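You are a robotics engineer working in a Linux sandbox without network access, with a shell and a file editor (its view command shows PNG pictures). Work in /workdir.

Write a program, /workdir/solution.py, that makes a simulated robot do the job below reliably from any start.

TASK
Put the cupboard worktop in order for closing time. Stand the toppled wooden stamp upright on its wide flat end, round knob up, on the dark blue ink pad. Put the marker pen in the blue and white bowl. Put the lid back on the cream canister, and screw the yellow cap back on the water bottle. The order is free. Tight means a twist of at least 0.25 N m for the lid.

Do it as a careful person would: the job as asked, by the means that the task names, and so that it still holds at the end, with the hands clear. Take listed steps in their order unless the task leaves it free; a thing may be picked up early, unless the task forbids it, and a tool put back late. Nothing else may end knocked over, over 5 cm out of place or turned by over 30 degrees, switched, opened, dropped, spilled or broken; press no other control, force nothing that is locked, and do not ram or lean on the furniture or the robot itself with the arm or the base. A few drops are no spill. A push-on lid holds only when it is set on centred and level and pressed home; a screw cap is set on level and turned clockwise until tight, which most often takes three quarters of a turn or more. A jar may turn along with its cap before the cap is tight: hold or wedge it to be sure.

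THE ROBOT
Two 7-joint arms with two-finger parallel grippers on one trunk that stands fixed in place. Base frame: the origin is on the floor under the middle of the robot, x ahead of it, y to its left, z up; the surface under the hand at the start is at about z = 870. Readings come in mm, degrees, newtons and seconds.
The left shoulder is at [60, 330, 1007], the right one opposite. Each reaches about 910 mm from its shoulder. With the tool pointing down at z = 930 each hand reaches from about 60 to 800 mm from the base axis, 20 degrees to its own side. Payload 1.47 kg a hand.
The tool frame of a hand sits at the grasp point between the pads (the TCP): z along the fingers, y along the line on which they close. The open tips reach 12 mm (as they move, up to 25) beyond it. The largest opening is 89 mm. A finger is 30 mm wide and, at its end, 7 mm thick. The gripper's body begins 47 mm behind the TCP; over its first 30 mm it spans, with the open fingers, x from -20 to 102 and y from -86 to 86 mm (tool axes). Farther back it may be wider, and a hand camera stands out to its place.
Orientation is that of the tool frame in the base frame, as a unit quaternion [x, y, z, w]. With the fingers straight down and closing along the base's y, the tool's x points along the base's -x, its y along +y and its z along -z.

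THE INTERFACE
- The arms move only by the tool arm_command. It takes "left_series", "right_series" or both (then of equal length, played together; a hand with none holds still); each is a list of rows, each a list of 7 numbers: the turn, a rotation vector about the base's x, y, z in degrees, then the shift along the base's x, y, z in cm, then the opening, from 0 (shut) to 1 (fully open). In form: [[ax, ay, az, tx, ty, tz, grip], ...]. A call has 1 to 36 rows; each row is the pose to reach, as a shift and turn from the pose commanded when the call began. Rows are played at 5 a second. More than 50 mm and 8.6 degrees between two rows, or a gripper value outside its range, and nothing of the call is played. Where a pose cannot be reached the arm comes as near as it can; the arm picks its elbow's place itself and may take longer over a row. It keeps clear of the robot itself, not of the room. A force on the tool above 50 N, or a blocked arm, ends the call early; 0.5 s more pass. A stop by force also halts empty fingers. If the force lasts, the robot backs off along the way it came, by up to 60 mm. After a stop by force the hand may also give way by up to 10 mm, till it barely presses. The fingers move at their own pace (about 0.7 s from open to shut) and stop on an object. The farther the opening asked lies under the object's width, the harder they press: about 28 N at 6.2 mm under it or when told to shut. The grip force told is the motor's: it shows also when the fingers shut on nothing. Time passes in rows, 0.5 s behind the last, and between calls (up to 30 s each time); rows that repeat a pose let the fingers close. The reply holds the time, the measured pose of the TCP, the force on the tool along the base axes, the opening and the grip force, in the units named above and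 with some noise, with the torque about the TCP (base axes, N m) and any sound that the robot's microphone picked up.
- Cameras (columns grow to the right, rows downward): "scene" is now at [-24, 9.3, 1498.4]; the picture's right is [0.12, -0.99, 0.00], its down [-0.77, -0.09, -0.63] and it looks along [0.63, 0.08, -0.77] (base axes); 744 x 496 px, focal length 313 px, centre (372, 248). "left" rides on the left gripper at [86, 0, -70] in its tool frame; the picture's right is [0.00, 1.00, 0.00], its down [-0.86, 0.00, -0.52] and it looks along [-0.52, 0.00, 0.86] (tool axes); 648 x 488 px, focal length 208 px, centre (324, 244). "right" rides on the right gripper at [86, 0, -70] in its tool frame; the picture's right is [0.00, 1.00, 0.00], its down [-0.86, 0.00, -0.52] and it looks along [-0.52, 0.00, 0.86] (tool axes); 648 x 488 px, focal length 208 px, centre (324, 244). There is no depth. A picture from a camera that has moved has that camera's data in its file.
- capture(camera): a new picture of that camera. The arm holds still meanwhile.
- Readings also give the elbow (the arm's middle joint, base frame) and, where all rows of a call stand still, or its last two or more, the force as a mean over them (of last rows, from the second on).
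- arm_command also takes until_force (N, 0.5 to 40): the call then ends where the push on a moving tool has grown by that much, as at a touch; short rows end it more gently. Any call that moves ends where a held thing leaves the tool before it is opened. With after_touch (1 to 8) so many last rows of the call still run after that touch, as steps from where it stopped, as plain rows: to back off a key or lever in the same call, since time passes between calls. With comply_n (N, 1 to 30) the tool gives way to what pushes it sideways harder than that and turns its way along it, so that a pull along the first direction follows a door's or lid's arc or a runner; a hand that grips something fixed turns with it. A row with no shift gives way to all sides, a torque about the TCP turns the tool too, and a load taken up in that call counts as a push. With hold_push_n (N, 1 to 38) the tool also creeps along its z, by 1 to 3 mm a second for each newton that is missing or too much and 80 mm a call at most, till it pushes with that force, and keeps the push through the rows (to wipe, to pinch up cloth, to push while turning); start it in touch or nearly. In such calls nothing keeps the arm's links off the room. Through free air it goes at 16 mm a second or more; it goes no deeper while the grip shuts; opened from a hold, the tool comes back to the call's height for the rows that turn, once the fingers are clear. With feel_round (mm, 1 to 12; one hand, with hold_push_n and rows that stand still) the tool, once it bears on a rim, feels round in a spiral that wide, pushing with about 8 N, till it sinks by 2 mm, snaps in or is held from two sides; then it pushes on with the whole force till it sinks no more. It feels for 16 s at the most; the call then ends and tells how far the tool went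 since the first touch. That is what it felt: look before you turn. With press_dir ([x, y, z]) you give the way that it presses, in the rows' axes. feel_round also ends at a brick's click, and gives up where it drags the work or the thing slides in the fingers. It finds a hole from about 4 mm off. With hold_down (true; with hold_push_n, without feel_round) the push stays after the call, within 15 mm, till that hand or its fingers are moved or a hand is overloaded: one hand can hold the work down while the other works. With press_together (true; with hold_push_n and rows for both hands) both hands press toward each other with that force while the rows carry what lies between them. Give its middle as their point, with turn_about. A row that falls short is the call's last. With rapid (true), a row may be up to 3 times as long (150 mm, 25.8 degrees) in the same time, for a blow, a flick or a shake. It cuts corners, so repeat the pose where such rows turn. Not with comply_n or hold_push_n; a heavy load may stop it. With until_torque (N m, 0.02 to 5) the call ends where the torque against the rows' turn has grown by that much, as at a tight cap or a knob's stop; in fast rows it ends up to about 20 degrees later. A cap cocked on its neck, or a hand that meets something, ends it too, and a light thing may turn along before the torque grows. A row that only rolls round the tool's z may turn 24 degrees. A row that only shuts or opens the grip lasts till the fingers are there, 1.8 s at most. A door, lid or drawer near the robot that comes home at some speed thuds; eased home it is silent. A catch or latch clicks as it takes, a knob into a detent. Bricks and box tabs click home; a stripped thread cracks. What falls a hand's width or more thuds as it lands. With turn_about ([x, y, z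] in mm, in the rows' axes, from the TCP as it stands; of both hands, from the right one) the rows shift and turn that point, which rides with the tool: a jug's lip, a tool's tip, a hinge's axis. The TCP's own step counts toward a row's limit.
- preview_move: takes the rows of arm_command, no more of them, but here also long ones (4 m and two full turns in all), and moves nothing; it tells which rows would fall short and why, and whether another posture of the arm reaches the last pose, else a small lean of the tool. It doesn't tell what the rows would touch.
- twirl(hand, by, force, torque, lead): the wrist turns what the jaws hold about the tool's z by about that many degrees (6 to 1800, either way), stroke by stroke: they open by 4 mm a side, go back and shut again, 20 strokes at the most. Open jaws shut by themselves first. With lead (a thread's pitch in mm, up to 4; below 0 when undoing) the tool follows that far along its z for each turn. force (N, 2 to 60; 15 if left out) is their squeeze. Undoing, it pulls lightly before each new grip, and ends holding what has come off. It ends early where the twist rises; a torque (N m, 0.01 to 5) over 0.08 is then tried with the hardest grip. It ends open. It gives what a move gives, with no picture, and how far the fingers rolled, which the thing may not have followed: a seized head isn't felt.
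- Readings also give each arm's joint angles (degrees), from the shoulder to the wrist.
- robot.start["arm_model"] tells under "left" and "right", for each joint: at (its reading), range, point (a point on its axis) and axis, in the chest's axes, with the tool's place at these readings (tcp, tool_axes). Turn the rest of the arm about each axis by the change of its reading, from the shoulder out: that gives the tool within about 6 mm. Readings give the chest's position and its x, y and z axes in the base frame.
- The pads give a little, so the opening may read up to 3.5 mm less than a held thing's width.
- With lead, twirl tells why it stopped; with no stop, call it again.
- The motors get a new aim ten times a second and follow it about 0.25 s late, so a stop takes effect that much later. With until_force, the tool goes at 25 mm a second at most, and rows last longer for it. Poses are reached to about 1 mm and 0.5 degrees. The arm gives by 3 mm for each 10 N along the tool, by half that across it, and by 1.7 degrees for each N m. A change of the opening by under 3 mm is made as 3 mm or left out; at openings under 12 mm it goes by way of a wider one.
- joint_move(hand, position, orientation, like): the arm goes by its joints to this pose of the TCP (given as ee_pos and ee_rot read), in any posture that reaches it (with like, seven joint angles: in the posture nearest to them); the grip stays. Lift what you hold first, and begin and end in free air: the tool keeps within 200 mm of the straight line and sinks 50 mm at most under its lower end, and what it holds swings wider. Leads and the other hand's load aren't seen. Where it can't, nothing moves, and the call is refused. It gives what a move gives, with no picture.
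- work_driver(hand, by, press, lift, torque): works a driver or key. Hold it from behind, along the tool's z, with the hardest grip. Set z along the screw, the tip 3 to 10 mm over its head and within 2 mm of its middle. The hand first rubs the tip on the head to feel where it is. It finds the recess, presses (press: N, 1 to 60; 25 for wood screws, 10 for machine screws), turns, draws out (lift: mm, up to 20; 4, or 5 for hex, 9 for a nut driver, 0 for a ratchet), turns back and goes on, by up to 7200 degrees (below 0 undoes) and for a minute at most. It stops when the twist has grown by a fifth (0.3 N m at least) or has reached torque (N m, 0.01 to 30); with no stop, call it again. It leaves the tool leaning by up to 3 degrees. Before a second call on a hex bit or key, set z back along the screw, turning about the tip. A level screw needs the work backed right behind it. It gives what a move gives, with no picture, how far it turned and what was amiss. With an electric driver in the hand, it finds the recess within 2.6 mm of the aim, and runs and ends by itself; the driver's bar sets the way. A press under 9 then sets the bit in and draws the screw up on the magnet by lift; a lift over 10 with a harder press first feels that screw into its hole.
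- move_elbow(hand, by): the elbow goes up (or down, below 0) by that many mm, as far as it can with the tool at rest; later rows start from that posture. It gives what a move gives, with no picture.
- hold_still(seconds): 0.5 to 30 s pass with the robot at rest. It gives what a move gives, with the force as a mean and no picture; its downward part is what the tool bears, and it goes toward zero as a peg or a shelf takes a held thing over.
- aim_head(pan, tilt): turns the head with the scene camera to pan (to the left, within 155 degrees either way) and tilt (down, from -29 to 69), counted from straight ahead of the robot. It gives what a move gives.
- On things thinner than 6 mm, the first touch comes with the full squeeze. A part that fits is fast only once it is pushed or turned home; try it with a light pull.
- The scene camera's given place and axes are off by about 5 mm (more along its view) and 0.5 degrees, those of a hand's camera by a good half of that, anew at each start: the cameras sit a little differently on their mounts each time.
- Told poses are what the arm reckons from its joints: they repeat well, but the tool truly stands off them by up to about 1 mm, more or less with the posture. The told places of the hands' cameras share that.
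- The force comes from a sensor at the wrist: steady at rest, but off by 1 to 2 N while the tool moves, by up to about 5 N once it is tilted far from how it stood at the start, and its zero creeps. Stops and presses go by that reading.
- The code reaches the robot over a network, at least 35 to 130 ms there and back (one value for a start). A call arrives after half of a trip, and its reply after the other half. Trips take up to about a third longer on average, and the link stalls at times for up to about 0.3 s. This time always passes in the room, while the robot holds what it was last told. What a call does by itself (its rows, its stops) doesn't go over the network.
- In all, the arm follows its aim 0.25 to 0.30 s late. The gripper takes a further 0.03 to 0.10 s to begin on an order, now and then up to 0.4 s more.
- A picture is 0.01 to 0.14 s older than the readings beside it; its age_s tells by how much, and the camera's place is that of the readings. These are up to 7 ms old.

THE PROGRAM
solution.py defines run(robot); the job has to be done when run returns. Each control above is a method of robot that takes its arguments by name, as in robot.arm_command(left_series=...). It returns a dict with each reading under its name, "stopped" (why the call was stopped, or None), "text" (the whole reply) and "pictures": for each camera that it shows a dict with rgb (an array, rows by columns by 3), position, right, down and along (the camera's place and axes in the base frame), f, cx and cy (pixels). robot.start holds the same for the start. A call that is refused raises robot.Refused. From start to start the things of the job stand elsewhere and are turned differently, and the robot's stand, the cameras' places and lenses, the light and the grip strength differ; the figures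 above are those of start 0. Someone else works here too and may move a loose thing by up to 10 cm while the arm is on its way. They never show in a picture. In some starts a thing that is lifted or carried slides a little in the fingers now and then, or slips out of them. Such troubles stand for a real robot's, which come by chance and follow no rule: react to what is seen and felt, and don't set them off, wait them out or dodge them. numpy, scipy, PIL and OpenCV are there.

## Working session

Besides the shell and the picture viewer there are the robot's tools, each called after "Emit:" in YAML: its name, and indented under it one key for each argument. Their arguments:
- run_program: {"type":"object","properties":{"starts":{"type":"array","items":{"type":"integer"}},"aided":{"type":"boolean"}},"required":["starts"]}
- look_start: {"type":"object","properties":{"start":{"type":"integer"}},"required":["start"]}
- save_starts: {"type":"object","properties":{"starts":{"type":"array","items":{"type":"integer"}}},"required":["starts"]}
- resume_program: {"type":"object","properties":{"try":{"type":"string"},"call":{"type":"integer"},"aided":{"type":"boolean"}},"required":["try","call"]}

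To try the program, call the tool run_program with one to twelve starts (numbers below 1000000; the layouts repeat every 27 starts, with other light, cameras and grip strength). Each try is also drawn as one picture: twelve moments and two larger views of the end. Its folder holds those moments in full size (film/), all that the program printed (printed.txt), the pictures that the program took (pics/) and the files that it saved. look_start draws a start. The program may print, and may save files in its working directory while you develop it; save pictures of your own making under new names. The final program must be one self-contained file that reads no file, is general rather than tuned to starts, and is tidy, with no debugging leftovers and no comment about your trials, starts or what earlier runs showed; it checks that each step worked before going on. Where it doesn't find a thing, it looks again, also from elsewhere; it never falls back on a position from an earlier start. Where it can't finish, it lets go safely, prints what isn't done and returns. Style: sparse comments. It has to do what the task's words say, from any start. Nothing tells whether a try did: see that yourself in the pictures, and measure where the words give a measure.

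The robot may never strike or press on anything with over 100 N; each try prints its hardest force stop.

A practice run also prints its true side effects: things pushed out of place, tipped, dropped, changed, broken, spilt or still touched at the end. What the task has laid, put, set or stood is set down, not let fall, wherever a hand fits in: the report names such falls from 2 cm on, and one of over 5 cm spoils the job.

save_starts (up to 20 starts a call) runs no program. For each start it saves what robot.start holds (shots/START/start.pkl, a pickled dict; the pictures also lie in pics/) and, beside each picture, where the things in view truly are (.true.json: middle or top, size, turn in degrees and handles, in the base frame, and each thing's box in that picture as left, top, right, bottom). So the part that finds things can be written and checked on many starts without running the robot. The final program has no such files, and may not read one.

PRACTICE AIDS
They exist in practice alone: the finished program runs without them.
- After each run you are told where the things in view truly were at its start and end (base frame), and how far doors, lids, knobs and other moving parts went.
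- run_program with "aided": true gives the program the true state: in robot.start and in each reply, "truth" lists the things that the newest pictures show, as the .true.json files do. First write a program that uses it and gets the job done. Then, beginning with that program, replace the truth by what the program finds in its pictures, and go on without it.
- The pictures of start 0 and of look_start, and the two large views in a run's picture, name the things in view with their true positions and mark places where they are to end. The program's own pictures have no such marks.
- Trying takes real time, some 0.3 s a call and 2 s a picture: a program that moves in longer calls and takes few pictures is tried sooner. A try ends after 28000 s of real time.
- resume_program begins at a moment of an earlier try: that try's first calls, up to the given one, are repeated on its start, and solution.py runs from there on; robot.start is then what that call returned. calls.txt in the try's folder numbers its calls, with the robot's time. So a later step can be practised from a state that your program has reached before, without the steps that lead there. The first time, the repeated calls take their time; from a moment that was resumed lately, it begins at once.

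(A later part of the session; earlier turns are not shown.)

```bash
cd /workdir && cat src/48_tasks.py
```

```text
# ---------------------------------------------------------------- routes for the steps

ROUND = range(0, 360, 15)


def pointing_down(yaw):
    return spin(EZ * yaw) @ DOWN


def pinch(point, R, openings, floor):
    """The tool pose that gets the pads as far round `point` as the floor allows, and how far that is."""
    corners = np.vstack([finger_corners(w) for w in openings]) @ R.T
    tip = tip_depth(openings[-1])
    room = point[2] - floor + (corners[:, 2] - tip * R[2, 2]).min()
    side = np.sign(R[2, 0])
    steps = lattice(np.arange(0, 12.1, 0.5), [0], np.arange(-9, 13.1, 0.5))
    spots = steps * [-side, 0, -1] + [0, 0, tip]
    fits = (spots @ R[2] - tip * R[2, 2]) <= room
    bite = np.where(fits, np.minimum(15 - steps[:, 0], steps[:, 2]) - 0.05 * steps[:, 0], -99)
    return Pose(point - R @ spots[np.argmax(bite)], R), bite.max()


def parking(hand):
    def route(yaw):
        return [Pose(np.array([420, 420 * SIDE[hand], TOP + 400]),
                     spin(EZ * (yaw - 90 * SIDE[hand])) @ spin(EY * -22) @ DOWN)]
    return Task([(abs(yaw) / 5, yaw) for yaw in (0, -15, 15)], route)


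def drawing_back(hand, R, load):
    """Takes a hand out of the way without tipping it."""
    def route(key):
        x, y, yaw = key
        return [Pose(np.array([x, y * SIDE[hand], TOP + 370]), spin(EZ * yaw) @ R)]
    keys = product((460, 400, 520), (370, 310, 430), (0, -30, 30, -60, 60))
    options = [(np.hypot(k[0] - 460, k[1] - 370) / 12 + abs(k[2]) / 10, k) for k in keys]
    return carrying(load, options, route, 0) if load else Task(options, route)


def looking_down(spot):
    def route(key):
        yaw, height = key
        R = pointing_down(yaw)
        return [Pose(at_height(spot, HIGH + height) - 30 * R[:, 0], R)]
    return Task([(k[1] / 10, k) for k in product(ROUND[::2], (10, 60))], route)


def carrying(load, options, route, slack, touch=()):
    """A task with a load, at the end of which the fingers open by `slack`."""
    return Task(options, route, load.width + slack, load.width, touch, load)


def taking_from_above(at, name, height, width, opening):
    """Fingers straight down round a cap or a knob, their tips `height` over the thing's foot."""
    def route(yaw):
        grasp = Pose(at[name].p + EZ * (height + tip_depth(width)), pointing_down(yaw))
        return [grasp.shifted(EZ * 65), grasp]
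    return Task([(0, yaw) for yaw in ROUND], route, opening, width, (name,))


def taking_cap(at):
    return taking_from_above(at, "cap", 2.5, 2 * CAP_R, 54)


def taking_lid(at):
    return taking_from_above(at, "lid", LID_CROWN + 3, 20.5, 46)


def hop(shift):
    """The steps of a shift along the top, lifted on the way by as much as its z says."""
    return shift * EZ, shift, shift * [1, 1, 0]


def holding_bottle(at, way, shift):
    """Level fingers that come down on both sides of the bottle."""
    def route(key):
        turn, height = key
        hold = Pose(at["bottle"].p + EZ * height, np.c_[EZ, heading(way + turn - 90), heading(way + turn)])
        over = backed(hold, 10).shifted(EZ * (238 - height))
        return [over, hold.shifted(EZ * 55), hold, *(hold.shifted(step) for step in hop(shift))]
    return Task([(abs(k[0]) / 7 + abs(k[1] - 112) / 3, k) for k in product((0, -7, 7), (112, 104, 118))],
                route, SPAN, BOTTLE_WAIST, ("bottle",))


def topping(at, load, rim, aside, level):
    """Brings a cap or a lid over its vessel, to the side at first so that the camera sees past it."""
    def route(yaw):
        R = pointing_down(yaw) @ level
        seat = Pose(at[HOMES[load.name]].p + EZ * rim - R @ load.grasp.p, R)
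        view = seat.shifted(EZ * 42 - aside * heading(bearing(R[:, 0])))
        return [view, seat.shifted(EZ * 12), seat.shifted(-EZ * 16)]
    return carrying(load, [(0, yaw) for yaw in ROUND], route, 15, (HOMES[load.name],))


def capping(at, load):
    return topping(at, load, BOTTLE_H, 25, np.eye(3))


def lidding(at, load):
    return topping(at, load, CANISTER_H, 60, spin(np.degrees(np.cross(load.grasp.R[:, 2], -EZ))))


def taking(touch, grasp, keys, opening, width):
    """Comes at a thing along the fingers; `grasp` gives the pose and the cost for each key."""
    def route(key):
        pose = grasp(*key)[0]
        return [backed(pose, 68), pose]
    options = [(grasp(*key)[1], key) for key in keys]
    return Task([option for option in options if np.isfinite(option[0])], route, opening, width, touch)


def shallowness(bite):
    return np.inf if bite < 3 else 0.6 * max(10 - bite, 0) ** 2


def taking_pen(at):
    def grasp(along, pitch, roll, flip):
        pen = at["pen"]
        R = pen.R @ spin(EX * roll) @ spin(EY * pitch) @ pointing_down(flip)
        pose, bite = pinch(pen(EX * along), R, (36, 2 * PEN_R), pen.p[2] - PEN_R + 2)
        return pose, abs(along) / 5 + abs(pitch) / 4 + abs(roll) + shallowness(bite + 1.5)
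    return taking(["pen"], grasp, product((0, -22, 22, -44, 44), (0, -15, 15, -30, 30), (0, -7, 7), (0, 180)), 36, 17)


def pen_rest(slope):
    """Where the middle of a sloping pen lies lowest in the bowl: its distance off the axis and its height."""
    line = np.linspace(PEN_R - PEN_HALF, PEN_HALF - PEN_R, 40)[:, None] * spin(EY * -slope)[:, 0]
    spots = lattice(np.arange(0, 34.0), [0], np.arange(45, 85.0))
    clear = solid_distance(("shell", BOWL_INSIDE), spots[:, None] + line).min(1) > PEN_R
    return min(spots[clear], key=lambda spot: spot[2] + 0.1 * spot[0])


def dropping_off_pen(at, load):
    rests = {slope: pen_rest(slope) for slope in (8, 20, 30)}
    unrolled = spin(EX * np.degrees(np.arctan2(-load.grasp.R[2, 1], -load.grasp.R[2, 2])))
    tool = Pose(np.zeros(3), unrolled) @ load.grasp.inverse()

    def route(key):
        way, slope, end, roll = key
        frame = Pose(at["bowl"].p, spin(EZ * way))
        pen = frame @ Pose(rests[slope] + EZ * 3, spin(EY * -slope) @ spin(EX * roll) @ spin(EZ * end))
        release = pen @ tool
        return [release.shifted(EZ * 62), release, backed(release, 45).shifted(EZ * 15)]
    keys = product(ROUND, rests, (0, 180), (0, -20, 20, -40, 40))
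    return carrying(load, [(abs(k[1] - 20) / 3 + abs(k[3]) / 6, k) for k in keys], route, 17)


def taking_knob(at):
    """A hold on the stamp's knob; if it lies, the fingers lean toward the foot, so as to end up above the top."""
    stamp = at["stamp"]

    def from_above(tilt, yaw):
        R = pointing_down(yaw) @ spin(EY * tilt)
        return Pose(stamp(KNOB) - R[:, 2] * (tip_depth(31) - 14), R), tilt / 3

    def across(tilt, roll, flip):
        R = spin(EZ * bearing(stamp.R[:, 2])) @ spin(EX * roll) @ spin(EY * tilt) @ pointing_down(flip)
        pose, bite = pinch(stamp(KNOB - EZ * 2), R, (48, 31), stamp(KNOB)[2] - 13)
        return pose, 6 + abs(tilt - 35) / 3 + abs(roll) / 3 + shallowness(bite)
    if stamp.lean < 30:
        return taking(["stamp"], from_above, product((0, 25), ROUND), 48, 31)
    return taking(["stamp"], across, product((10, 18, 26, 34, 42, 50), (0, -8, 8), (0, 180)), 48, 31)


def taking_foot(at):
    """A hold on both ends of the lying stamp's foot, with the fingertips short of its sole."""
    stamp = at["stamp"]

    def grasp(tilt, clearance, flip):
        frame = Pose(stamp.p, spin(EZ * bearing(stamp.R[:, 2])))
        R = spin(EY * tilt) @ pointing_down(flip)
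        sine, cosine = np.sin(np.radians(tilt)), np.cos(np.radians(tilt))
        tips = np.array([3 + 15 * cosine, 0, clearance - 16 + 15 * sine])
        bite = 16 - tips[2] - (tips[0] - 11) * sine / cosine
        return frame @ Pose(tips - R[:, 2] * tip_depth(62), R), abs(tilt - 35) / 3 + shallowness(bite)
    level = stamp.lean > 60 and abs(stamp.R[2, 0]) < 0.12
    keys = product((14, 20, 26, 33, 40, 47), (4, 10, 15.5), (0, 180)) if level else ()
    return taking(["stamp", "foot"], grasp, keys, 77, 62)


def standing_stamp(at, load):
    def route(yaw):
        release = at["pad"] @ Pose(EZ * PAD_H, spin(EZ * yaw)) @ load.grasp.inverse()
        return [release.shifted(EZ * 40), release, backed(release, 60)]
    options = [(8 * abs(np.sin(np.radians(yaw))), yaw) for yaw in range(0, 360, 10)]
    return carrying(load, options, route, 17, ("pad",))


def seizing(at, name, point, depths, width, yaws):
    """A hold at any tilt round a point of a thing, with the fingertips at one of these depths under it."""
    middle = at[name](point)

    def grasp(yaw, tilt, roll, depth, flip):
        R = spin(EZ * (bearing(at[name].R[:, 2]) + yaw)) @ spin(EX * roll) @ spin(EY * tilt) @ pointing_down(flip)
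        pose, bite = pinch(middle, R, (width + 15, width), middle[2] - depth)
        return pose, abs(tilt) / 5 + abs(roll) + abs(point[0]) + shallowness(bite + 1)
    keys = product(yaws, range(-45, 46, 15), (0, -10, 10), depths, (0, 180))
    return taking([name, "foot"] if name == "stamp" and point[2] < 18 else [name], grasp, keys, width + 15, width)


def any_holds(name, pose):
    """All the holds that may get a thing out of a corner."""
    if name == "pen":
        return [taking_pen]
    yaws = ROUND[:12] if pose.lean < 30 else range(-45, 46, 15)
    holds = [{"cap": (EZ * 8, [6], 2 * CAP_R, yaws), "lid": (EZ * 38, [10], 20.5, yaws),
              "stamp": (KNOB - EZ * 2, [13, 6], 31, yaws)}[name]]
    if name == "stamp" and abs(pose.R[2, 1]) > 0.9:
        holds += [((0, 0, 10), [12, 3], 62, [0]), *(((x, 0, 9), [12, 3], 18, [90]) for x in (-25, 25))]
    return [partial(seizing, name=name, point=p, depths=d, width=w, yaws=y) for p, d, w, y in holds]


def laying_out(at, load, spots):
    """Sets a thing down the way it lay, at the clearest of some spots; the stamp with its knob toward the robot."""
    lay, middle = load.source, cover(load.name)[:, :3].mean(0)

    def route(key):
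        spot, yaw = key
        R = spin(EZ * yaw) @ lay.R
        release = Pose(at_height(spots[spot] - R @ middle, lay.p[2]), R) @ load.grasp.inverse()
        return [release.shifted(EZ * 55), release.shifted(EZ * 10), backed(release, 60)]

    def awkward(yaw):
        return abs(wrap(bearing(lay.R[:, 2]) + yaw - 180)) / 4 if lay.lean > 30 else 0
    room = Room({name: pose for name, pose in at.items() if name != load.name})
    clear = room.gap(spots[:, None] + [EZ * 5, EZ * 60], 0).min(1)
    costs = np.maximum(130 - clear, 0) / 2 + [apart(spot, (450, 0)) / 15 + apart(spot, lay.p) / 30 for spot in spots]
    keys = product(np.argsort(costs)[:12], ROUND[::2])
    return carrying(load, [(costs[spot] + awkward(yaw), (spot, yaw)) for spot, yaw in keys], route, 17)
```

```bash
cd /workdir && cat src/50_worker.py
```

```text
# ---------------------------------------------------------------- moving and looking

WORKTOP = (190, 880, -520, 460)
SPHERE = np.vstack([lathe([(0.7, -0.7), (1, 0), (0.7, 0.7)], 8), EZ, -EZ])
FINDING_ORDER = ("canister", "bowl", "lid", "pad", "roll", "spray", "cap", "bottle", "stamp", "pen")


def around(p, reach):
    return p[0] - reach, p[0] + reach, p[1] - reach, p[1] + reach


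def differs(name, a, b, by):
    points = np.vstack([cue.points for cue in KINDS[name].cues if cue.sign > 0])
    if KINDS[name].symmetry != 360:
        points = points[:1] * 0
    return np.linalg.norm(a(points) - b(points), axis=1).max() > by


class Worker:
    """The robot, and what it knows of the worktop."""

    def __init__(self, robot):
        self.robot, self.state = robot, dict(robot.start)
        chest = Pose(np.array(self.state["chest position"]), np.array(self.state["chest axes"]).T)
        self.arms = {hand: Arm(self.state["arm_model"][hand], chest) for hand in HANDS}
        self.mounts = {camera: np.zeros(6) for camera in ("scene", *HANDS)}
        self.seats = {hand: self.tool(hand).inverse()(self.state["pictures"][hand]["position"]) for hand in HANDS}
        self.aims = {hand: self.tool(hand) for hand in HANDS}
        self.grips = dict.fromkeys(HANDS, SPAN)
        self.at, self.loads, self.spots = {}, {}, None
        self.placed, self.parked, self.calibrated = set(), set(), set()
        self.wall, self.sounds, self.bottle_lift, self.setbacks = np.inf, "", 0.0, 0

    def call(self, control, **arguments):
        try:
            reply = getattr(self.robot, control)(**arguments)
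        except self.robot.Refused as refusal:
            raise Trouble(f"{control} was refused: {refusal}")
        self.state.update(reply)
        self.sounds += reply.get("heard", "") + " "
        return reply

    def tool(self, hand):
        return Pose(np.array(self.state[hand + "_ee_pos"], float),
                    Rotation.from_quat(self.state[hand + "_ee_rot"]).as_matrix())

    def joints(self, hand):
        return np.array(self.state[hand + "_joint angles"], float)

    def opening(self, hand):
        return self.state[hand + "_opening"]

    def held(self, hand):
        return self.tool(hand) @ self.loads[hand].grasp

    def play(self, hand, steps, **guards):
        grip = float(np.clip(self.grips[hand] / SPAN, 0, 1))
        rows = [[*map(float, turn), *map(float, shift / 10), grip] for turn, shift in steps]
        reply = self.call("arm_command", **{hand + "_series": rows}, **guards)
        aim = Pose(self.aims[hand].p + steps[-1][1], spin(steps[-1][0]) @ self.aims[hand].R)
        short = any("out of reach" in key for key in reply) or not aim.near(self.tool(hand), 8, 3)
        lost = short or reply["stopped"] or "hold_push_n" in guards
        self.aims[hand] = self.tool(hand) if lost else aim
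        self.check_load(hand)
        return reply

    def stand(self, hand, rows, **guards):
        return self.play(hand, [(0 * EZ, 0 * EZ)] * rows, **guards)

    def move(self, hand, goal, pace=40.0, feel=None):
        """Moves the tool straight to a pose, `pace` mm a row; with `feel` (N), tells whether a touch ended it."""
        self.parked.discard(hand)
        for _ in range(3):
            shift, turn = goal.p - self.aims[hand].p, turn_between(self.aims[hand].R, goal.R)
            size = max(np.linalg.norm(shift) / pace, np.linalg.norm(turn) / min(8, pace / 2))
            if size < 0.01:
                return False
            count = int(size) + 1
            steps = [(turn * t, shift * t) for t in np.minimum(np.arange(1, count + 2) / count, 1)[:36]]
            stopped = self.play(hand, steps, **({"until_force": feel} if feel else {}))["stopped"]
            if stopped and not feel:
                raise Trouble(f"the {hand} hand was stopped: {stopped}")
            if stopped or (count <= 36 and goal.near(self.tool(hand), 8, 3)):
                return bool(stopped)
        raise Trouble(f"the {hand} hand fell short of its goal")

    def settle(self, hand, goal):
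        for _ in range(3):
            if goal.near(self.tool(hand), 0.8, 0.6):
                break
            self.aims[hand] = self.tool(hand)
            self.move(hand, goal, 15)

    def spread(self, hand, opening):
        self.grips[hand] = opening
        self.stand(hand, 2)

    def check_load(self, hand):
        load = self.loads.get(hand)
        if load and self.opening(hand) < load.width / 2:
            del self.loads[hand]
            raise Trouble(f"the {load.name} slipped out of the fingers")

    def room(self, hand, skip=(), other=None):
        other = self.joints(OTHER[hand]) if other is None else other
        things = {name: pose for name, pose in self.at.items() if name not in skip}
        if "stamp" in things:
            things["foot"] = things["stamp"]
        balls = self.arms[OTHER[hand]].balls(other, SPAN)
        balls[:4, 3] += 50  # The controller keeps this far from the other upper arm.
        return Room(things, self.wall, balls)

    def plan(self, hand, task):
        # After setbacks the choice is varied, as the same way might fail in the same way.
        whims = np.random.default_rng(self.setbacks).uniform(0, 10 * min(self.setbacks, 3), len(task.options))
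        task = task._replace(options=[(cost + whim, key) for (cost, key), whim in zip(task.options, whims)])
        return plan(hand, self.arms[hand], self.room(hand), task, self.joints(hand), self.opening(hand))

    def set_out(self, way, opening):
        """Follows a plan up to the pose over its route; False if the controller knows no such way."""
        hand, (out, raised, entry, _) = way.hand, way.lead
        pace = 28 if hand in self.loads else 42
        for pose in (out, raised):
            if np.linalg.norm(pose.p - self.tool(hand).p) > 8:
                self.move(hand, pose, pace)
        if hand not in self.loads:
            self.grips[hand] = opening
        if way.posture is None:
            self.move(hand, entry, pace)
            return True
        try:
            stopped = self.call("joint_move", hand=hand, position=entry.p.tolist(), like=way.posture.tolist(),
                                orientation=Rotation.from_matrix(entry.R).as_quat().tolist())["stopped"]
        except Trouble:
            return False
        self.parked.discard(hand)
        self.aims[hand] = self.tool(hand) if stopped else entry
        self.stand(hand, 1)
        if stopped:
            raise Trouble(f"the {hand} arm was stopped: {stopped}")
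        return True

    def go(self, hand, task):
        """Goes to the start of one of the task's routes and returns that route, or None if there is no way."""
        for _ in range(3):
            way = self.plan(hand, task)
            if way is None:
                break
            if self.set_out(way, task.opening):
                self.move(hand, way.lead[-1], 28)
                return task.route(way.key)
            task = without(task, way.key)
        return None

    def lift(self, hand, by):
        tool = self.aims[hand] = self.tool(hand)
        self.move(hand, aloft(self.arms[hand], tool, min(tool.p[2] + by, HIGH + 60)), 8, feel=12)

    def park(self, hand):
        for _ in range(6):
            load = self.loads.get(hand)
            if hand in self.parked or (not load and self.go(hand, parking(hand))):
                break
            if self.go(hand, drawing_back(hand, self.tool(hand).R, load)):
                if not load:
                    self.go(hand, parking(hand))
                break
            self.lift(hand, 50)
        else:
            raise Trouble(f"the {hand} arm has no free way back")
        self.parked.add(hand)

    def view(self, camera, picture, target=None):
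        """A picture without what the arms cover; given a target, without what they cover of that thing."""
        if camera in HANDS:
            picture = {**picture, "position": self.tool(camera)(self.seats[camera])}
        view, parts, depth = View(camera, picture, self.mounts[camera]), [], np.inf
        if target:
            depth = np.linalg.norm(self.at[target](KINDS[target].outlines[0].points.mean(0)) - view.told.p)
        for hand in HANDS:
            if hand == camera:
                parts += [self.tool(hand)(part) for part in gripper_parts(self.opening(hand))]
            else:
                balls = self.arms[hand].balls(self.joints(hand), self.opening(hand))
                parts += [b[:3] + b[3] * SPHERE for b in balls if np.linalg.norm(b[:3] - view.told.p) < depth]
        if camera in HANDS and camera not in self.calibrated and self.opening(camera) > SPAN - 0.6:
            self.calibrate(camera, view)
        return view.hiding(parts)

    def calibrate(self, hand, view):
        """Finds how a hand's camera sits on its mount from where it sees the open fingers."""
        if fit({"fingers": self.tool(hand)}, [view], [0] * 6, None, [hand], (12, 6, 3, 1.5))[1]["fingers"] > 0.45:
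            self.calibrated.add(hand)
        else:
            view.mount[:] = 0

    def look(self, camera, target=None):
        return self.view(camera, self.call("capture", camera=camera)["pictures"][camera], target)

    def past_loads(self, view):
        return view.hiding([self.held(hand)(np.vstack([o.points for o in KINDS[load.name].outlines]))
                            for hand, load in self.loads.items() if load.name != "bottle"])

    def fitted(self, name, pose, views):
        """A thing's pose as fitted to the pictures, and the share of its outline that bears it out."""
        poses, quality = fit({name: pose}, views)
        if name == "stamp" and abs(pose.R[2, 1]) > 0.85 and "pad" in self.at:
            rest = propped(poses[name], self.at["pad"])
            if abs(rest.R[2, 1]) < 0.999:
                poses, quality = fit({name: rest}, views, (30, 30, 2, 5, 5, 30))
        return poses[name], quality[name]

    def find(self, name, views, area=WORKTOP, least=0.5):
        others = Room({n: pose for n, pose in self.at.items() if n != name and not self.together(n, name)})
        poses = search(name, views, area, TOP, others)
        if name in ("stamp", "cap", "pen") and "pad" in self.at:
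            poses += [pose for pose in search(name, views, around(self.at["pad"].p, 80), TOP + PAD_H, others)
                      if np.all(np.abs(self.at["pad"].inverse()(pose(EZ * 15))[:2]) < (50, 35))]
        if name == "lid" and name in self.placed:
            poses += search(name, views, area, TOP + LID_SEAT, others)
        best, most = None, 0.0
        for pose in poses:
            pose, quality = self.fitted(name, pose, views)
            value = score(name, pose, views)[0]
            if value > least and value * (0.5 + quality) > most:
                best, most = pose, value * (0.5 + quality)
        return best

    def together(self, a, b):
        return any({a, b} == {name, HOMES[name]} for name in self.placed - {"stamp"})

    def loose(self):
        """The things that can be looked for; of two that are put together, one leads."""
        led = {"cap": "cap", "lid": "canister", "pen": "pen"}
        skip = [led.get(name) for name in self.placed] + [load.name for load in self.loads.values()]
        return [name for name in FINDING_ORDER if name not in skip]

    def note(self, name, pose):
        for other in self.at:
            if self.together(name, other):
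                self.at[other] = self.at[other].shifted((pose.p - self.at[name].p) * [1, 1, 0])
        self.at[name] = pose

    def survey(self, views, names=None):
        """Finds things anew, and returns those that these views do not show."""
        missing = []
        for name in names or self.loose():
            pose = self.find(name, views)
            if pose:
                self.note(name, pose)
            else:
                missing.append(name)
        backs = {"bowl": BOWL_R, "spray": 40, "lid": LID_R, "bottle": BOTTLE_R, "canister": CANISTER_R}
        self.wall = max([self.at[n].p[0] + size for n, size in backs.items() if n in self.at] + [740])
        return missing

    def refresh(self, views):
        """Follows up things that have left their places, and tells whether there were any."""
        changed = False
        for name in self.loose():
            value, seen = score(name, self.at[name], views) if name in self.at else (0, 0)
            if seen and value < 0.3:
                found = self.find(name, views, around(self.at[name].p, 140), 0.6)
                if found and differs(name, self.at[name], found, 12):
                    self.note(name, found)
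                    changed = True
        return changed

    def locate(self, name, views, least=0.4):
        """Measures where a thing is from close by."""
        for pose in (self.at[name], None):
            pose = pose or self.find(name, views, around(self.at[name].p, 140), 0.4)
            if pose:
                pose, quality = self.fitted(name, pose, views)
                value, seen = score(name, pose, views)
                if quality * (0.6 + (value if seen else 0.25)) > least:
                    self.at[name] = pose
                    return
        raise Trouble(f"the {name} is not where it was")

    def measure_load(self, hand, view):
        """Measures how the held thing sits between the pads: as it was taken, or else after sliding there."""
        load, tool = self.loads[hand], self.tool(hand)
        pads = backed(tool, 10 - tip_depth(load.width))
        turn = {"cap": 0.0, "lid": 1.0}.get(load.name, 0.5)
        for give, least in ((1, 0.4), (4, 0.25)):
            slack = (give, 1, 0.7 * give, 2 * turn, 3 * turn * give, 2 * turn)
            poses, quality = fit({load.name: tool @ load.grasp}, [view], slack, pads, reaches=(3 * give, 4, 3, 1.5))
            if quality[load.name] > least:
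                self.loads[hand] = load._replace(grasp=tool.inverse() @ poses[load.name])
                return
        raise Trouble(f"the {load.name} does not sit in the fingers as it should")

    def look_down(self, spots):
        """Pictures from over each spot and over its mirror image."""
        views = []
        for hand in HANDS:
            for x, y in spots:
                if self.go(hand, looking_down((x, y * SIDE[hand]))):
                    views.append(self.look(hand))
            self.park(hand)
        return views

    def overview(self):
        for hand in HANDS:
            self.park(hand)
        return [self.look(camera) for camera in self.mounts]

    def take_stock(self, first=False):
        """Looks over the whole worktop, and again from other places while something is missing."""
        views = self.overview()
        if first:
            self.survey(views)
        views += self.look_down([(450, 150)])
        if first:
            self.survey(views)
            marks = {n: self.at[n] for n in ("canister", "lid", "pad", "cap", "bottle") if n in self.at}
            fit(marks, views, cameras=["scene"], reaches=(14, 8, 4, 3))
        missing = self.survey(views)
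        for spots in ([(545, 170), (330, 110)], [(545, 360), (340, 330)]):
            if set(missing) - {"roll"}:
                views = self.look_down(spots)
                missing = self.survey(views, missing) if views else missing
        if self.spots is None and self.at:
            # The worktop's edges are not known, but what lies between two things on it is on it too.
            pairs = combinations_with_replacement([at_height(pose.p, TOP) for pose in self.at.values()], 2)
            self.spots = np.mean(list(pairs), 1)

    def get_ready(self):
        self.survey([self.view(*item) for item in self.robot.start["pictures"].items()])
        self.call("aim_head", pan=0, tilt=48)
        self.take_stock(first=True)
```

```bash
cd /workdir && cat src/30_vision.py src/40_arm.py
```

```text
# ---------------------------------------------------------------- vision

def colour_layers(rgb):
    """Soft masks of the colours that matter, balanced on the grey top and walls."""
    image = cv2.GaussianBlur(np.asarray(rgb, np.float32), (0, 0), 0.7)
    grey = image[::4, ::4].reshape(-1, 3) + 1.0
    grey = grey[(grey.mean(1) > 45) & (grey.mean(1) < 220)]
    tint = np.log(grey / grey.mean(1, keepdims=True))
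    cast = np.median(tint, 0)
    for width in (0.06, 0.03, 0.02):
        near = np.abs(tint - cast).max(1) < width
        cast = np.median(tint[near], 0) if near.any() else cast
    image = image / (np.exp(cast) * np.median(grey.mean(1))).astype(np.float32)
    log = np.log(image + 0.06)
    red, blue, shine = log[..., 0] - log[..., 1], log[..., 2] - log[..., 1], image.mean(2)
    small = cv2.resize(np.clip(shine * 100, 0, 255).astype(np.uint8), None, fx=0.25, fy=0.25)
    around = cv2.resize(cv2.medianBlur(small, 21), shine.shape[::-1]).astype(np.float32) / 100
    contrast = shine / (around + 0.01)
    plain = ramp(np.hypot(red, blue), 0.22, 0.12)
    green = ramp(red, -0.15, -0.35) * ramp(blue, -0.1, -0.3)
    dark = ramp(contrast, 0.7, 0.42) * plain
    hue = ramp(red, -0.08, 0.0) * ramp(-blue - 2.0 * red, -0.03, 0.05)
    yellow = ramp(blue, -0.11, -0.42) * hue
    wood = ramp(red, 0.04, 0.11) * ramp(red - blue, 0.09, 0.22) * ramp(2.6 * red + blue, 0.0, 0.08)
    return {
        "yellow": yellow,
        "gold": ramp(blue, -0.02, -0.24) * hue,
        "trace": cv2.blur(cv2.dilate(yellow, np.ones((3, 3))), (3, 3)),
        "warm": ramp(blue, -0.16, -0.3),
        "water": 0.15 + 0.85 * ramp(blue - red, 0.02, 0.09) * ramp(blue, 0.3, 0.2) * ramp(blue, -0.06, -0.02),
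        "leafy": cv2.dilate(green, np.ones((5, 5))),
        "wood": wood,
        "grain": 0.15 + 0.85 * cv2.dilate(wood, np.ones((3, 3))),
        "navy": ramp(blue, 0.13, 0.3) * ramp(red, -0.4, -0.25),
        "blue": ramp(blue, 0.15, 0.35) * ramp(red, -0.12, -0.32),
        "cream": ramp(blue, -0.04, -0.095) * ramp(blue, -0.27, -0.19) * ramp(shine, 0.3, 0.45),
        "ivory": ramp(cv2.GaussianBlur(blue, (0, 0), 0.8), -0.012, -0.052) * ramp(blue, -0.27, -0.19),
        "inside": np.maximum(ramp(blue, -0.15, -0.26) * ramp(red, 0.04, 0.1) * ramp(shine, 0.95, 0.7),
                             ramp(shine, 0.25, 0.15)),
        "light": ramp(contrast, 0.95, 1.25) * plain,
        "wrapper": np.maximum(green, dark),
        "green": green,
        "dark": dark,
        "black": 2.0 - 2.0 * np.minimum(shine, 1.5),
    }


def sample(image, uv, border=0.0):
    flat = np.nan_to_num(uv.reshape(-1, 2), nan=-9.0).clip(-9, 9999).astype(np.float32) - 0.5
    count = len(flat)
    grid = np.resize(flat, (-(-count // 1000), 1000, 2))
    values = cv2.remap(image, grid, None, cv2.INTER_LINEAR, borderValue=border)
    return values.ravel()[:count].reshape(uv.shape[:-1])


class View:
    """A picture with its camera; `mount` corrects the camera's told place (shift, turn)."""

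    def __init__(self, camera, picture, mount):
        self.camera, self.mount, self.focal = camera, mount, picture["f"]
        self.centre = np.array([picture["cx"], picture["cy"]])
        axes = np.array([picture["right"], picture["down"], picture["along"]], float).T
        self.told = Pose(np.array(picture["position"], float), Rotation.from_matrix(axes).as_matrix())
        self.layers = colour_layers(picture["rgb"])
        self.free = np.ones(picture["rgb"].shape[:2], np.float32)

    def hiding(self, parts):
        """The same view, but for what these convex sets of points cover."""
        hidden = np.zeros(self.free.shape, np.uint8)
        for part in parts:
            uv = self.pixels(part)
            uv = uv[np.isfinite(uv[:, 0])].clip(-3000, 3000)
            if len(uv) > 2:
                cv2.fillConvexPoly(hidden, cv2.convexHull(uv.astype(np.int32)), 1)
        view = copy(self)
        view.free = self.free * (1 - cv2.dilate(hidden, np.ones((9, 9), np.uint8)))
        return view

    def eye(self, mount=None):
        mount = self.mount if mount is None else mount
        return self.told @ Pose(mount[:3], spin(mount[3:]))

    def pixels(self, points, mount=None):
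        eye = self.eye(mount)
        local = (points - eye.p) @ eye.R
        depth = np.where(local[..., 2:] > 5, local[..., 2:], np.nan)
        return self.centre + self.focal * local[..., :2] / depth


def support(cues, places, turns, views):
    """How well each view bears out each pose, from 0 to 1; NaN where it does not show the place."""
    table = np.ones((len(views), len(places)))
    for cue in cues:
        points = places[:, None] + cue.points @ np.swapaxes(turns, 1, 2)
        for row, view in zip(table, views):
            uv = view.pixels(points)
            wanted = np.ones(points.shape[:2])
            if cue.normals is not None:
                ray = view.eye().p - points
                facing = np.sum(ray * (cue.normals @ np.swapaxes(turns, 1, 2)), 2)
                wanted = (facing > 0.1 * np.linalg.norm(ray, axis=2)) * 1.0
            weight = wanted * sample(view.free, uv)
            share = np.sum(weight * sample(view.layers[cue.colour], uv), 1) / (weight.sum(1) + 1e-6)
            share = share if cue.sign > 0 else (1.0 - share) ** 2
            row *= np.where(weight.sum(1) > 0.5 * wanted.sum(1), share, np.where(wanted.any(1), np.nan, 0.35))
    return table


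def agreement(table):
    """The views' joint support, the best counting most as glare or other things may spoil some; and their weight."""
    ranked = -np.sort(-np.sqrt(table), 0)
    weights = 0.62 ** np.arange(len(table))[:, None] * np.isfinite(ranked)
    return np.nansum(ranked * weights, 0) / (0.5 + 0.5 * np.maximum(weights.sum(0), 1)), weights.sum(0)


def score(name, pose, views):
    value, seen = agreement(support(KINDS[name].cues, pose.p[None], pose.R[None], views))
    return float(value[0] * (0.5 + 0.5 / max(seen[0], 1))), bool(seen[0])


def search(name, views, area, floor, room):
    """For each of its rests, the best pose of a thing at height `floor` in the free room of area (x0, x1, y0, y1)."""
    kind = KINDS[name]
    step = 4.0 if kind.symmetry == 0 else 7.0
    grid = lattice(np.arange(area[0], area[1], step), np.arange(area[2], area[3], step), [floor])
    yaws = np.arange(0, max(kind.symmetry, 1), 15.0)
    found = []
    for rest in kind.rests:
        first = kind.cues[0]
        anchor = rest(first.points.mean(0))
        spots = grid + EZ * anchor[2]
        if kind.symmetry == 0:
            hint = support([first._replace(points=first.points[::2], normals=None)],
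                           grid + rest.p, rest.R[None], views)
        else:
            blot = Cue(first.colour, lathe([(5, 0)], 5))
            hint = support([blot], spots, np.eye(3)[None], views)
        hint = agreement(hint)[0]
        order = np.argsort(-hint)[:6000 if kind.symmetry == 0 else 1500]
        spots = spots[order[hint[order] > 0.15]]
        spots = spots[room.gap(spots * [1, 1, 0] + EZ * (floor + 6), 0) > 2]
        if not len(spots):
            continue

        def rate(spots, yaws):
            turns = spin(yaws[:, None] * EZ)
            places = spots + turns @ (rest.p - anchor)
            return agreement(support(kind.cues, places, turns @ rest.R, views))[0], places, turns @ rest.R

        tried, angles = np.repeat(spots, len(yaws), 0), np.tile(yaws, len(spots))
        values, peaks = rate(tried, angles)[0], []
        for _ in range(4):
            best = np.argmax(values)
            spot, yaw = tried[best], angles[best]
            for size in (3.0, 1.5):
                steps = lattice(*[np.arange(-2, 3) * size] * 2, np.arange(-2, 3) * size * 1.5 * bool(kind.symmetry))
                fine, places, turns = rate(spot + steps * [1, 1, 0], yaw + steps[:, 2])
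                k = np.argmax(fine)
                spot, yaw = spot + steps[k] * [1, 1, 0], yaw + steps[k, 2]
            peaks.append((fine[k], Pose(places[k], turns[k])))
            values[np.linalg.norm(tried - tried[best], axis=1) < 20] = -1
        found.append(max(peaks, key=lambda peak: peak[0])[1])
    return found


def edges(name, outline, pose, view, reach):
    """Model points on the outline, their image normals, where the picture has that edge, and how many were sought."""
    uv = view.pixels(pose(outline.points))
    if not np.isfinite(uv).all():
        return None
    ring = cv2.convexHull(uv.astype(np.float32), returnPoints=False).ravel()
    ring = np.append(ring, ring[0])
    run = np.r_[0, np.cumsum(np.linalg.norm(np.diff(uv[ring], axis=0), axis=1))]
    count = int(np.clip(run[-1] / 3, 8, 60))
    marks = (np.arange(count) + 0.5) * run[-1] / count
    side = np.searchsorted(run, marks) - 1
    part = ((marks - run[side]) / np.diff(run)[side])[:, None]
    points = outline.points[ring[side]] * (1 - part) + outline.points[ring[side + 1]] * part
    tangent = uv[ring[side + 1]] - uv[ring[side]]
    normal = tangent[:, ::-1] * [1, -1] / np.linalg.norm(tangent, axis=1, keepdims=True)
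    spot = view.pixels(pose(points))
    normal *= np.sign(np.sum(normal * (spot - uv.mean(0)), 1, keepdims=True))
    sought = sample(view.free, spot) > 0.99
    for other in KINDS[name].outlines:
        if other is not outline and other.colour == outline.colour:
            hull = cv2.convexHull(np.nan_to_num(view.pixels(pose(other.points))).astype(np.float32))
            sought &= [cv2.pointPolygonTest(hull, tuple(p), True) < -2 for p in spot]
    reach = np.clip(reach * view.focal / np.linalg.norm(pose.p - view.told.p), 2.0, 25.0)
    offsets = np.arange(-reach - 1.5, reach + 1.6, 0.25)
    line = spot[:, None] + offsets[:, None] * normal[:, None]
    profile, clear = sample(view.layers[outline.colour], line), sample(view.free, line)
    drop = (profile[:, :-12] - profile[:, 12:]) * (np.minimum(clear[:, :-12], clear[:, 12:]) > 0.99)
    middle = offsets[6:-6]
    best = np.argmax(drop * (1 - 0.4 * (middle / reach) ** 2), 1)
    rows = np.arange(count)
    slope = np.maximum(-np.diff(profile, axis=1), 0)[rows[:, None], best[:, None] + np.arange(12)]
    offset = offsets[best] + 0.25 * (slope @ (np.arange(12) + 0.5)) / (slope.sum(1) + 1e-9)
    good = sought & (drop[rows, best] > 0.4)
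    level = np.sum(normal * spot, 1) + offset
    return points[good], normal[good], level[good], sought.sum()


def fit(poses, views, slack=(40, 40, 0, 0, 0, 30), frame=None, cameras=(), reaches=(8, 4, 2)):
    """Fits the things' outlines to the edges seen, and with them the mounts of the named cameras.

    slack says how far each part of a pose (shift, turn) may be off, about the thing's origin or in `frame`.
    Returns the poses and, for each, the share of its outline that was found in place.
    """
    names = list(poses)
    # The last unknown of each thing is by how many pixels blur makes it look fatter.
    slack = np.r_[slack, 0.9]
    free = [np.flatnonzero(slack * [1, 1, 1, 1, 1, bool(KINDS[n].symmetry), 1]) for n in names]
    cuts = np.cumsum([len(f) for f in free] + [6] * len(cameras))
    mounts = [next(v.mount for v in views if v.camera == c) for c in cameras]
    spread = np.concatenate([slack[f] for f in free] + [[3, 3, 3, 0.4, 0.4, 0.4]] * len(cameras))
    x = np.concatenate([np.zeros(len(f)) for f in free] + mounts)

    def unpack(x):
        pieces, moved, fat = np.split(x, cuts[:-1]), {}, {}
        for name, index, piece in zip(names, free, pieces):
            change = np.zeros(7)
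            change[index] = piece
            pivot = frame or STANDING.shifted(poses[name].p)
            moved[name] = pivot @ Pose(change[:3], spin(change[3:6])) @ pivot.inverse() @ poses[name]
            fat[name] = change[6]
        return moved, fat, dict(zip(cameras, pieces[len(names):]))

    def misses(x):
        moved, fat, mount = unpack(x)
        return [np.sum(normal * view.pixels(moved[name](points), mount.get(view.camera)), 1) + fat[name] - level
                for name, view, (points, normal, level, _) in seen]

    def cost(x):
        miss = np.nan_to_num(np.concatenate(misses(x)))
        return np.r_[0.5 * miss / np.sqrt(1 + np.abs(miss) / soft), x / spread]

    for reach in reaches:
        moved, soft = unpack(x)[0], reach / 8
        seen = [(n, v, edges(n, o, moved[n], v, reach)) for n in names for v in views for o in KINDS[n].outlines]
        seen = [item for item in seen if item[2] is not None]
        if not seen:
            return poses, dict.fromkeys(names, 0.0)
        x = least_squares(cost, x, x_scale=np.minimum(spread, 3), max_nfev=12).x
        for mount, new in zip(mounts, unpack(x)[2].values()):
            mount[:] = new
    hits, total = dict.fromkeys(names, 0), dict.fromkeys(names, 1)
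    for (name, _, found), miss in zip(seen, misses(x)):
        hits[name] += np.sum(np.abs(miss) < 1.2)
        total[name] += found[3]
    return unpack(x)[0], {n: hits[n] / total[n] for n in names}


# ---------------------------------------------------------------- the robot's body

def gripper_parts(opening):
    """Convex parts of a gripper in its tool frame, as its own camera sees them."""
    half, tip = opening / 2, tip_depth(opening)
    parts = [lattice((-30, 27), (-52, 52), (-48, -66))]
    for s in (-1, 1):
        pad = lattice((-15, 15), (s * half, s * (half + 8)), [tip])
        heel = lattice((-15, 15), (s * half, s * (half + 16)), [tip - 40])
        joint = lattice((-15, 15), (s * (half + 2), s * (half + 40)), [tip - 58])
        root = lattice((-15, 15), (s * 10, s * (half / 2 + 66)), [-80])
        parts += [np.vstack(pair) for pair in ((pad, heel), (heel, joint), (joint, root))]
    return parts


def finger_corners(opening):
    half = opening / 2
    return lattice((-15, 15), (-half - 7, -half, half, half + 7), [tip_depth(opening)])


def gripper_balls(opening):
    """Balls (x, y, z, radius) in the tool frame that cover a gripper; the fingertips come first."""
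    half, tip = opening / 2, tip_depth(opening)
    rows = [(x, s * (half + 3.5), tip - 5, 5) for s in (-1, 1) for x in (-10, 0, 10)]
    for s in (-1, 1):
        rows += [(-7, s * (half + 6), tip - 19, 9), (7, s * (half + 6), tip - 19, 9),
                 (0, s * (half + 9), tip - 38, 16), (0, s * (half + 26), tip - 60, 16),
                 (0, s * (half / 2 + 48), -76, 17), (0, s * 25, -72, 26), (0, s * 17, -106, 38)]
    rows += [(86, 0, -70, 24), (62, 0, -100, 18), (0, 0, -150, 43), (0, 0, -195, 46), (0, 0, -242, 48)]
    return np.array(rows, float)


def solid_distance(solid, points):
    if solid[0] == "box":
        return np.linalg.norm(np.maximum(np.maximum(solid[1] - points, points - solid[2]), 0), axis=-1)
    out, up = np.hypot(points[..., 0], points[..., 1]), points[..., 2]
    if solid[0] == "post":
        return np.hypot(np.maximum(out - solid[1], 0), np.maximum(np.maximum(solid[2] - up, up - solid[3]), 0))
    gaps = []
    for (r0, z0), (r1, z1) in zip(solid[1][:-1], solid[1][1:]):
        t = np.clip(((out - r0) * (r1 - r0) + (up - z0) * (z1 - z0)) / ((r1 - r0) ** 2 + (z1 - z0) ** 2), 0, 1)
        gaps.append(np.hypot(out - r0 - t * (r1 - r0), up - z0 - t * (z1 - z0)))
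    return np.min(gaps, 0)


def cover(name):
    """Balls that cover a thing while it is carried."""
    if name == "lid":
        return np.c_[lathe([(40, 14)], 8), np.full(8, 19.0)]
    if name == "pen":
        return np.c_[lattice(np.linspace(-59, 59, 8), [0], [0]), np.full(8, 10.0)]
    if name == "stamp":
        return np.array([(-17, 0, 12, 19), (17, 0, 12, 19), (0, 0, 61, 16)], float)
    return np.array([(0, 0, 10, CAP_R)])


class Room:
    """What an arm has to keep clear of."""

    def __init__(self, things, wall=np.inf, balls=np.zeros((0, 4))):
        self.things, self.wall, self.balls = things, wall, balls

    def gap(self, points, radii, skip=()):
        gap = np.minimum(self.wall - points[..., 0], 740 - np.abs(points[..., 1]))
        gap = np.minimum(gap, np.hypot(points[..., 0] + 70, points[..., 1]) - 90)
        for name, pose in self.things.items():
            near = np.linalg.norm(points - pose.p, axis=-1) < 400
            if name not in skip and near.any():
                local = pose.inverse()(points[near])
                gap[near] = np.min([gap[near]] + [solid_distance(s, local) for s in KINDS[name].solids], 0)
        flat, centres = points.reshape(-1, 3), self.balls[:, :3]
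        squares = (flat ** 2).sum(1)[:, None] + (centres ** 2).sum(1) - 2 * flat @ centres.T
        others = (np.sqrt(np.maximum(squares, 0)) - self.balls[:, 3]).min(1, initial=999).reshape(gap.shape)
        return np.minimum(gap, others - 8) - radii


class Arm:
    """Kinematics of one arm, for many postures at once."""

    def __init__(self, model, chest):
        self.home, self.limits = np.array(model["at"]), np.array(model["range"])
        self.points = chest(model["point"])
        self.axes = np.array(model["axis"]) @ chest.R.T
        self.axes /= np.linalg.norm(self.axes, axis=1, keepdims=True)
        self.tool = Pose(chest(model["tcp"]),
                         Rotation.from_matrix(chest.R @ np.array(model["tool_axes"]).T).as_matrix())
        self.cross = np.array([np.cross(axis, np.eye(3)).T for axis in self.axes])

    def chain(self, q):
        angles = np.radians(q - self.home)[..., None, None]
        turns = np.eye(3) + np.sin(angles) * self.cross + (1 - np.cos(angles)) * (self.cross @ self.cross)
        R, shift, points, axes = np.eye(3), np.zeros((len(q), 3)), [], []
        for i in range(7):
            points.append(R @ self.points[i] + shift)
            R = R @ turns[:, i]
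            axes.append(R @ self.axes[i])
            shift = points[-1] - R @ self.points[i]
        return R @ self.tool.p + shift, R @ self.tool.R, np.stack(points, 1), np.stack(axes, 1)

    def step(self, q, p, R, damping=4.0):
        """The smallest change of the joints toward a pose, as the controller makes it."""
        tcp, now, points, axes = self.chain(q)
        jacobian = np.concatenate([np.cross(axes, tcp[:, None] - points), 200 * axes], 2)
        error = np.c_[p - tcp, 200 * np.radians(turn_between(now, R))]
        square = np.swapaxes(jacobian, 1, 2) @ jacobian + damping * np.eye(6)
        return np.degrees(jacobian @ np.linalg.solve(square, error[..., None]))[..., 0], np.linalg.norm(error, axis=1)

    def postures(self, p, R, rng):
        """A posture for each pose, from scattered elbow-up guesses."""
        ahead = bearing((p - self.points[0]).T) * np.sign(self.axes[0, 2])
        q = rng.uniform([-40, -30, -45, 70, -150, 10, -170], [40, 30, 45, 150, 150, 110, 170], (len(p), 7))
        q[:, 0] += ahead
        for i in range(36):
            change = self.step(q, p, R, 2000.0 if i < 20 else 4.0)[0]
            q += change * np.minimum(1, 25 / (np.abs(change).max(1, keepdims=True) + 1e-9))
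            q[:, 4::2] = wrap(q[:, 4::2])
            q[:, :4] = np.clip(q[:, :4], self.limits[:4, 0], self.limits[:4, 1])
        return q

    def reach(self, p, R):
        """How far from the shoulder the wrist has to be at the least."""
        away = p - 247 * R[..., 2] - self.points[0]
        along = np.sum(away * R[..., 2], -1)
        return np.hypot(along, np.sqrt(np.maximum(np.sum(away ** 2, -1) - along ** 2, 0)) - 76)

    @staticmethod
    def links(points, axes):
        """Centres and radii of balls that cover the arm from its shoulder to its wrist."""
        shoulder, elbow, wrist = points[:, 1], points[:, 3], points[:, 4]
        line = axes[:, 4] * np.sum((wrist - elbow) * axes[:, 4], 1, keepdims=True)
        centres = [shoulder + (elbow - shoulder) * t for t in (0.0, 0.35, 0.7, 1.0)]
        centres += [wrist - line * t for t in (0.82, 0.62, 0.42, 0.22)]
        centres += [wrist + axes[:, 5] * d for d in (-30, 30)]
        return np.stack(centres, 1), np.array([80, 75, 72, 72, 56, 52, 52, 54, 48, 48], float)

    def balls(self, q, opening):
        tcp, R, points, axes = self.chain(np.array([q], float))
        centres, radii = self.links(points, axes)
        hand = gripper_balls(opening)
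        base = [(*(self.points[0] - EZ * d), 66) for d in (80, 160)]
        return np.vstack([np.c_[centres[0], radii], np.c_[Pose(tcp[0], R[0])(hand[:, :3]), hand[:, 3]], base])
```

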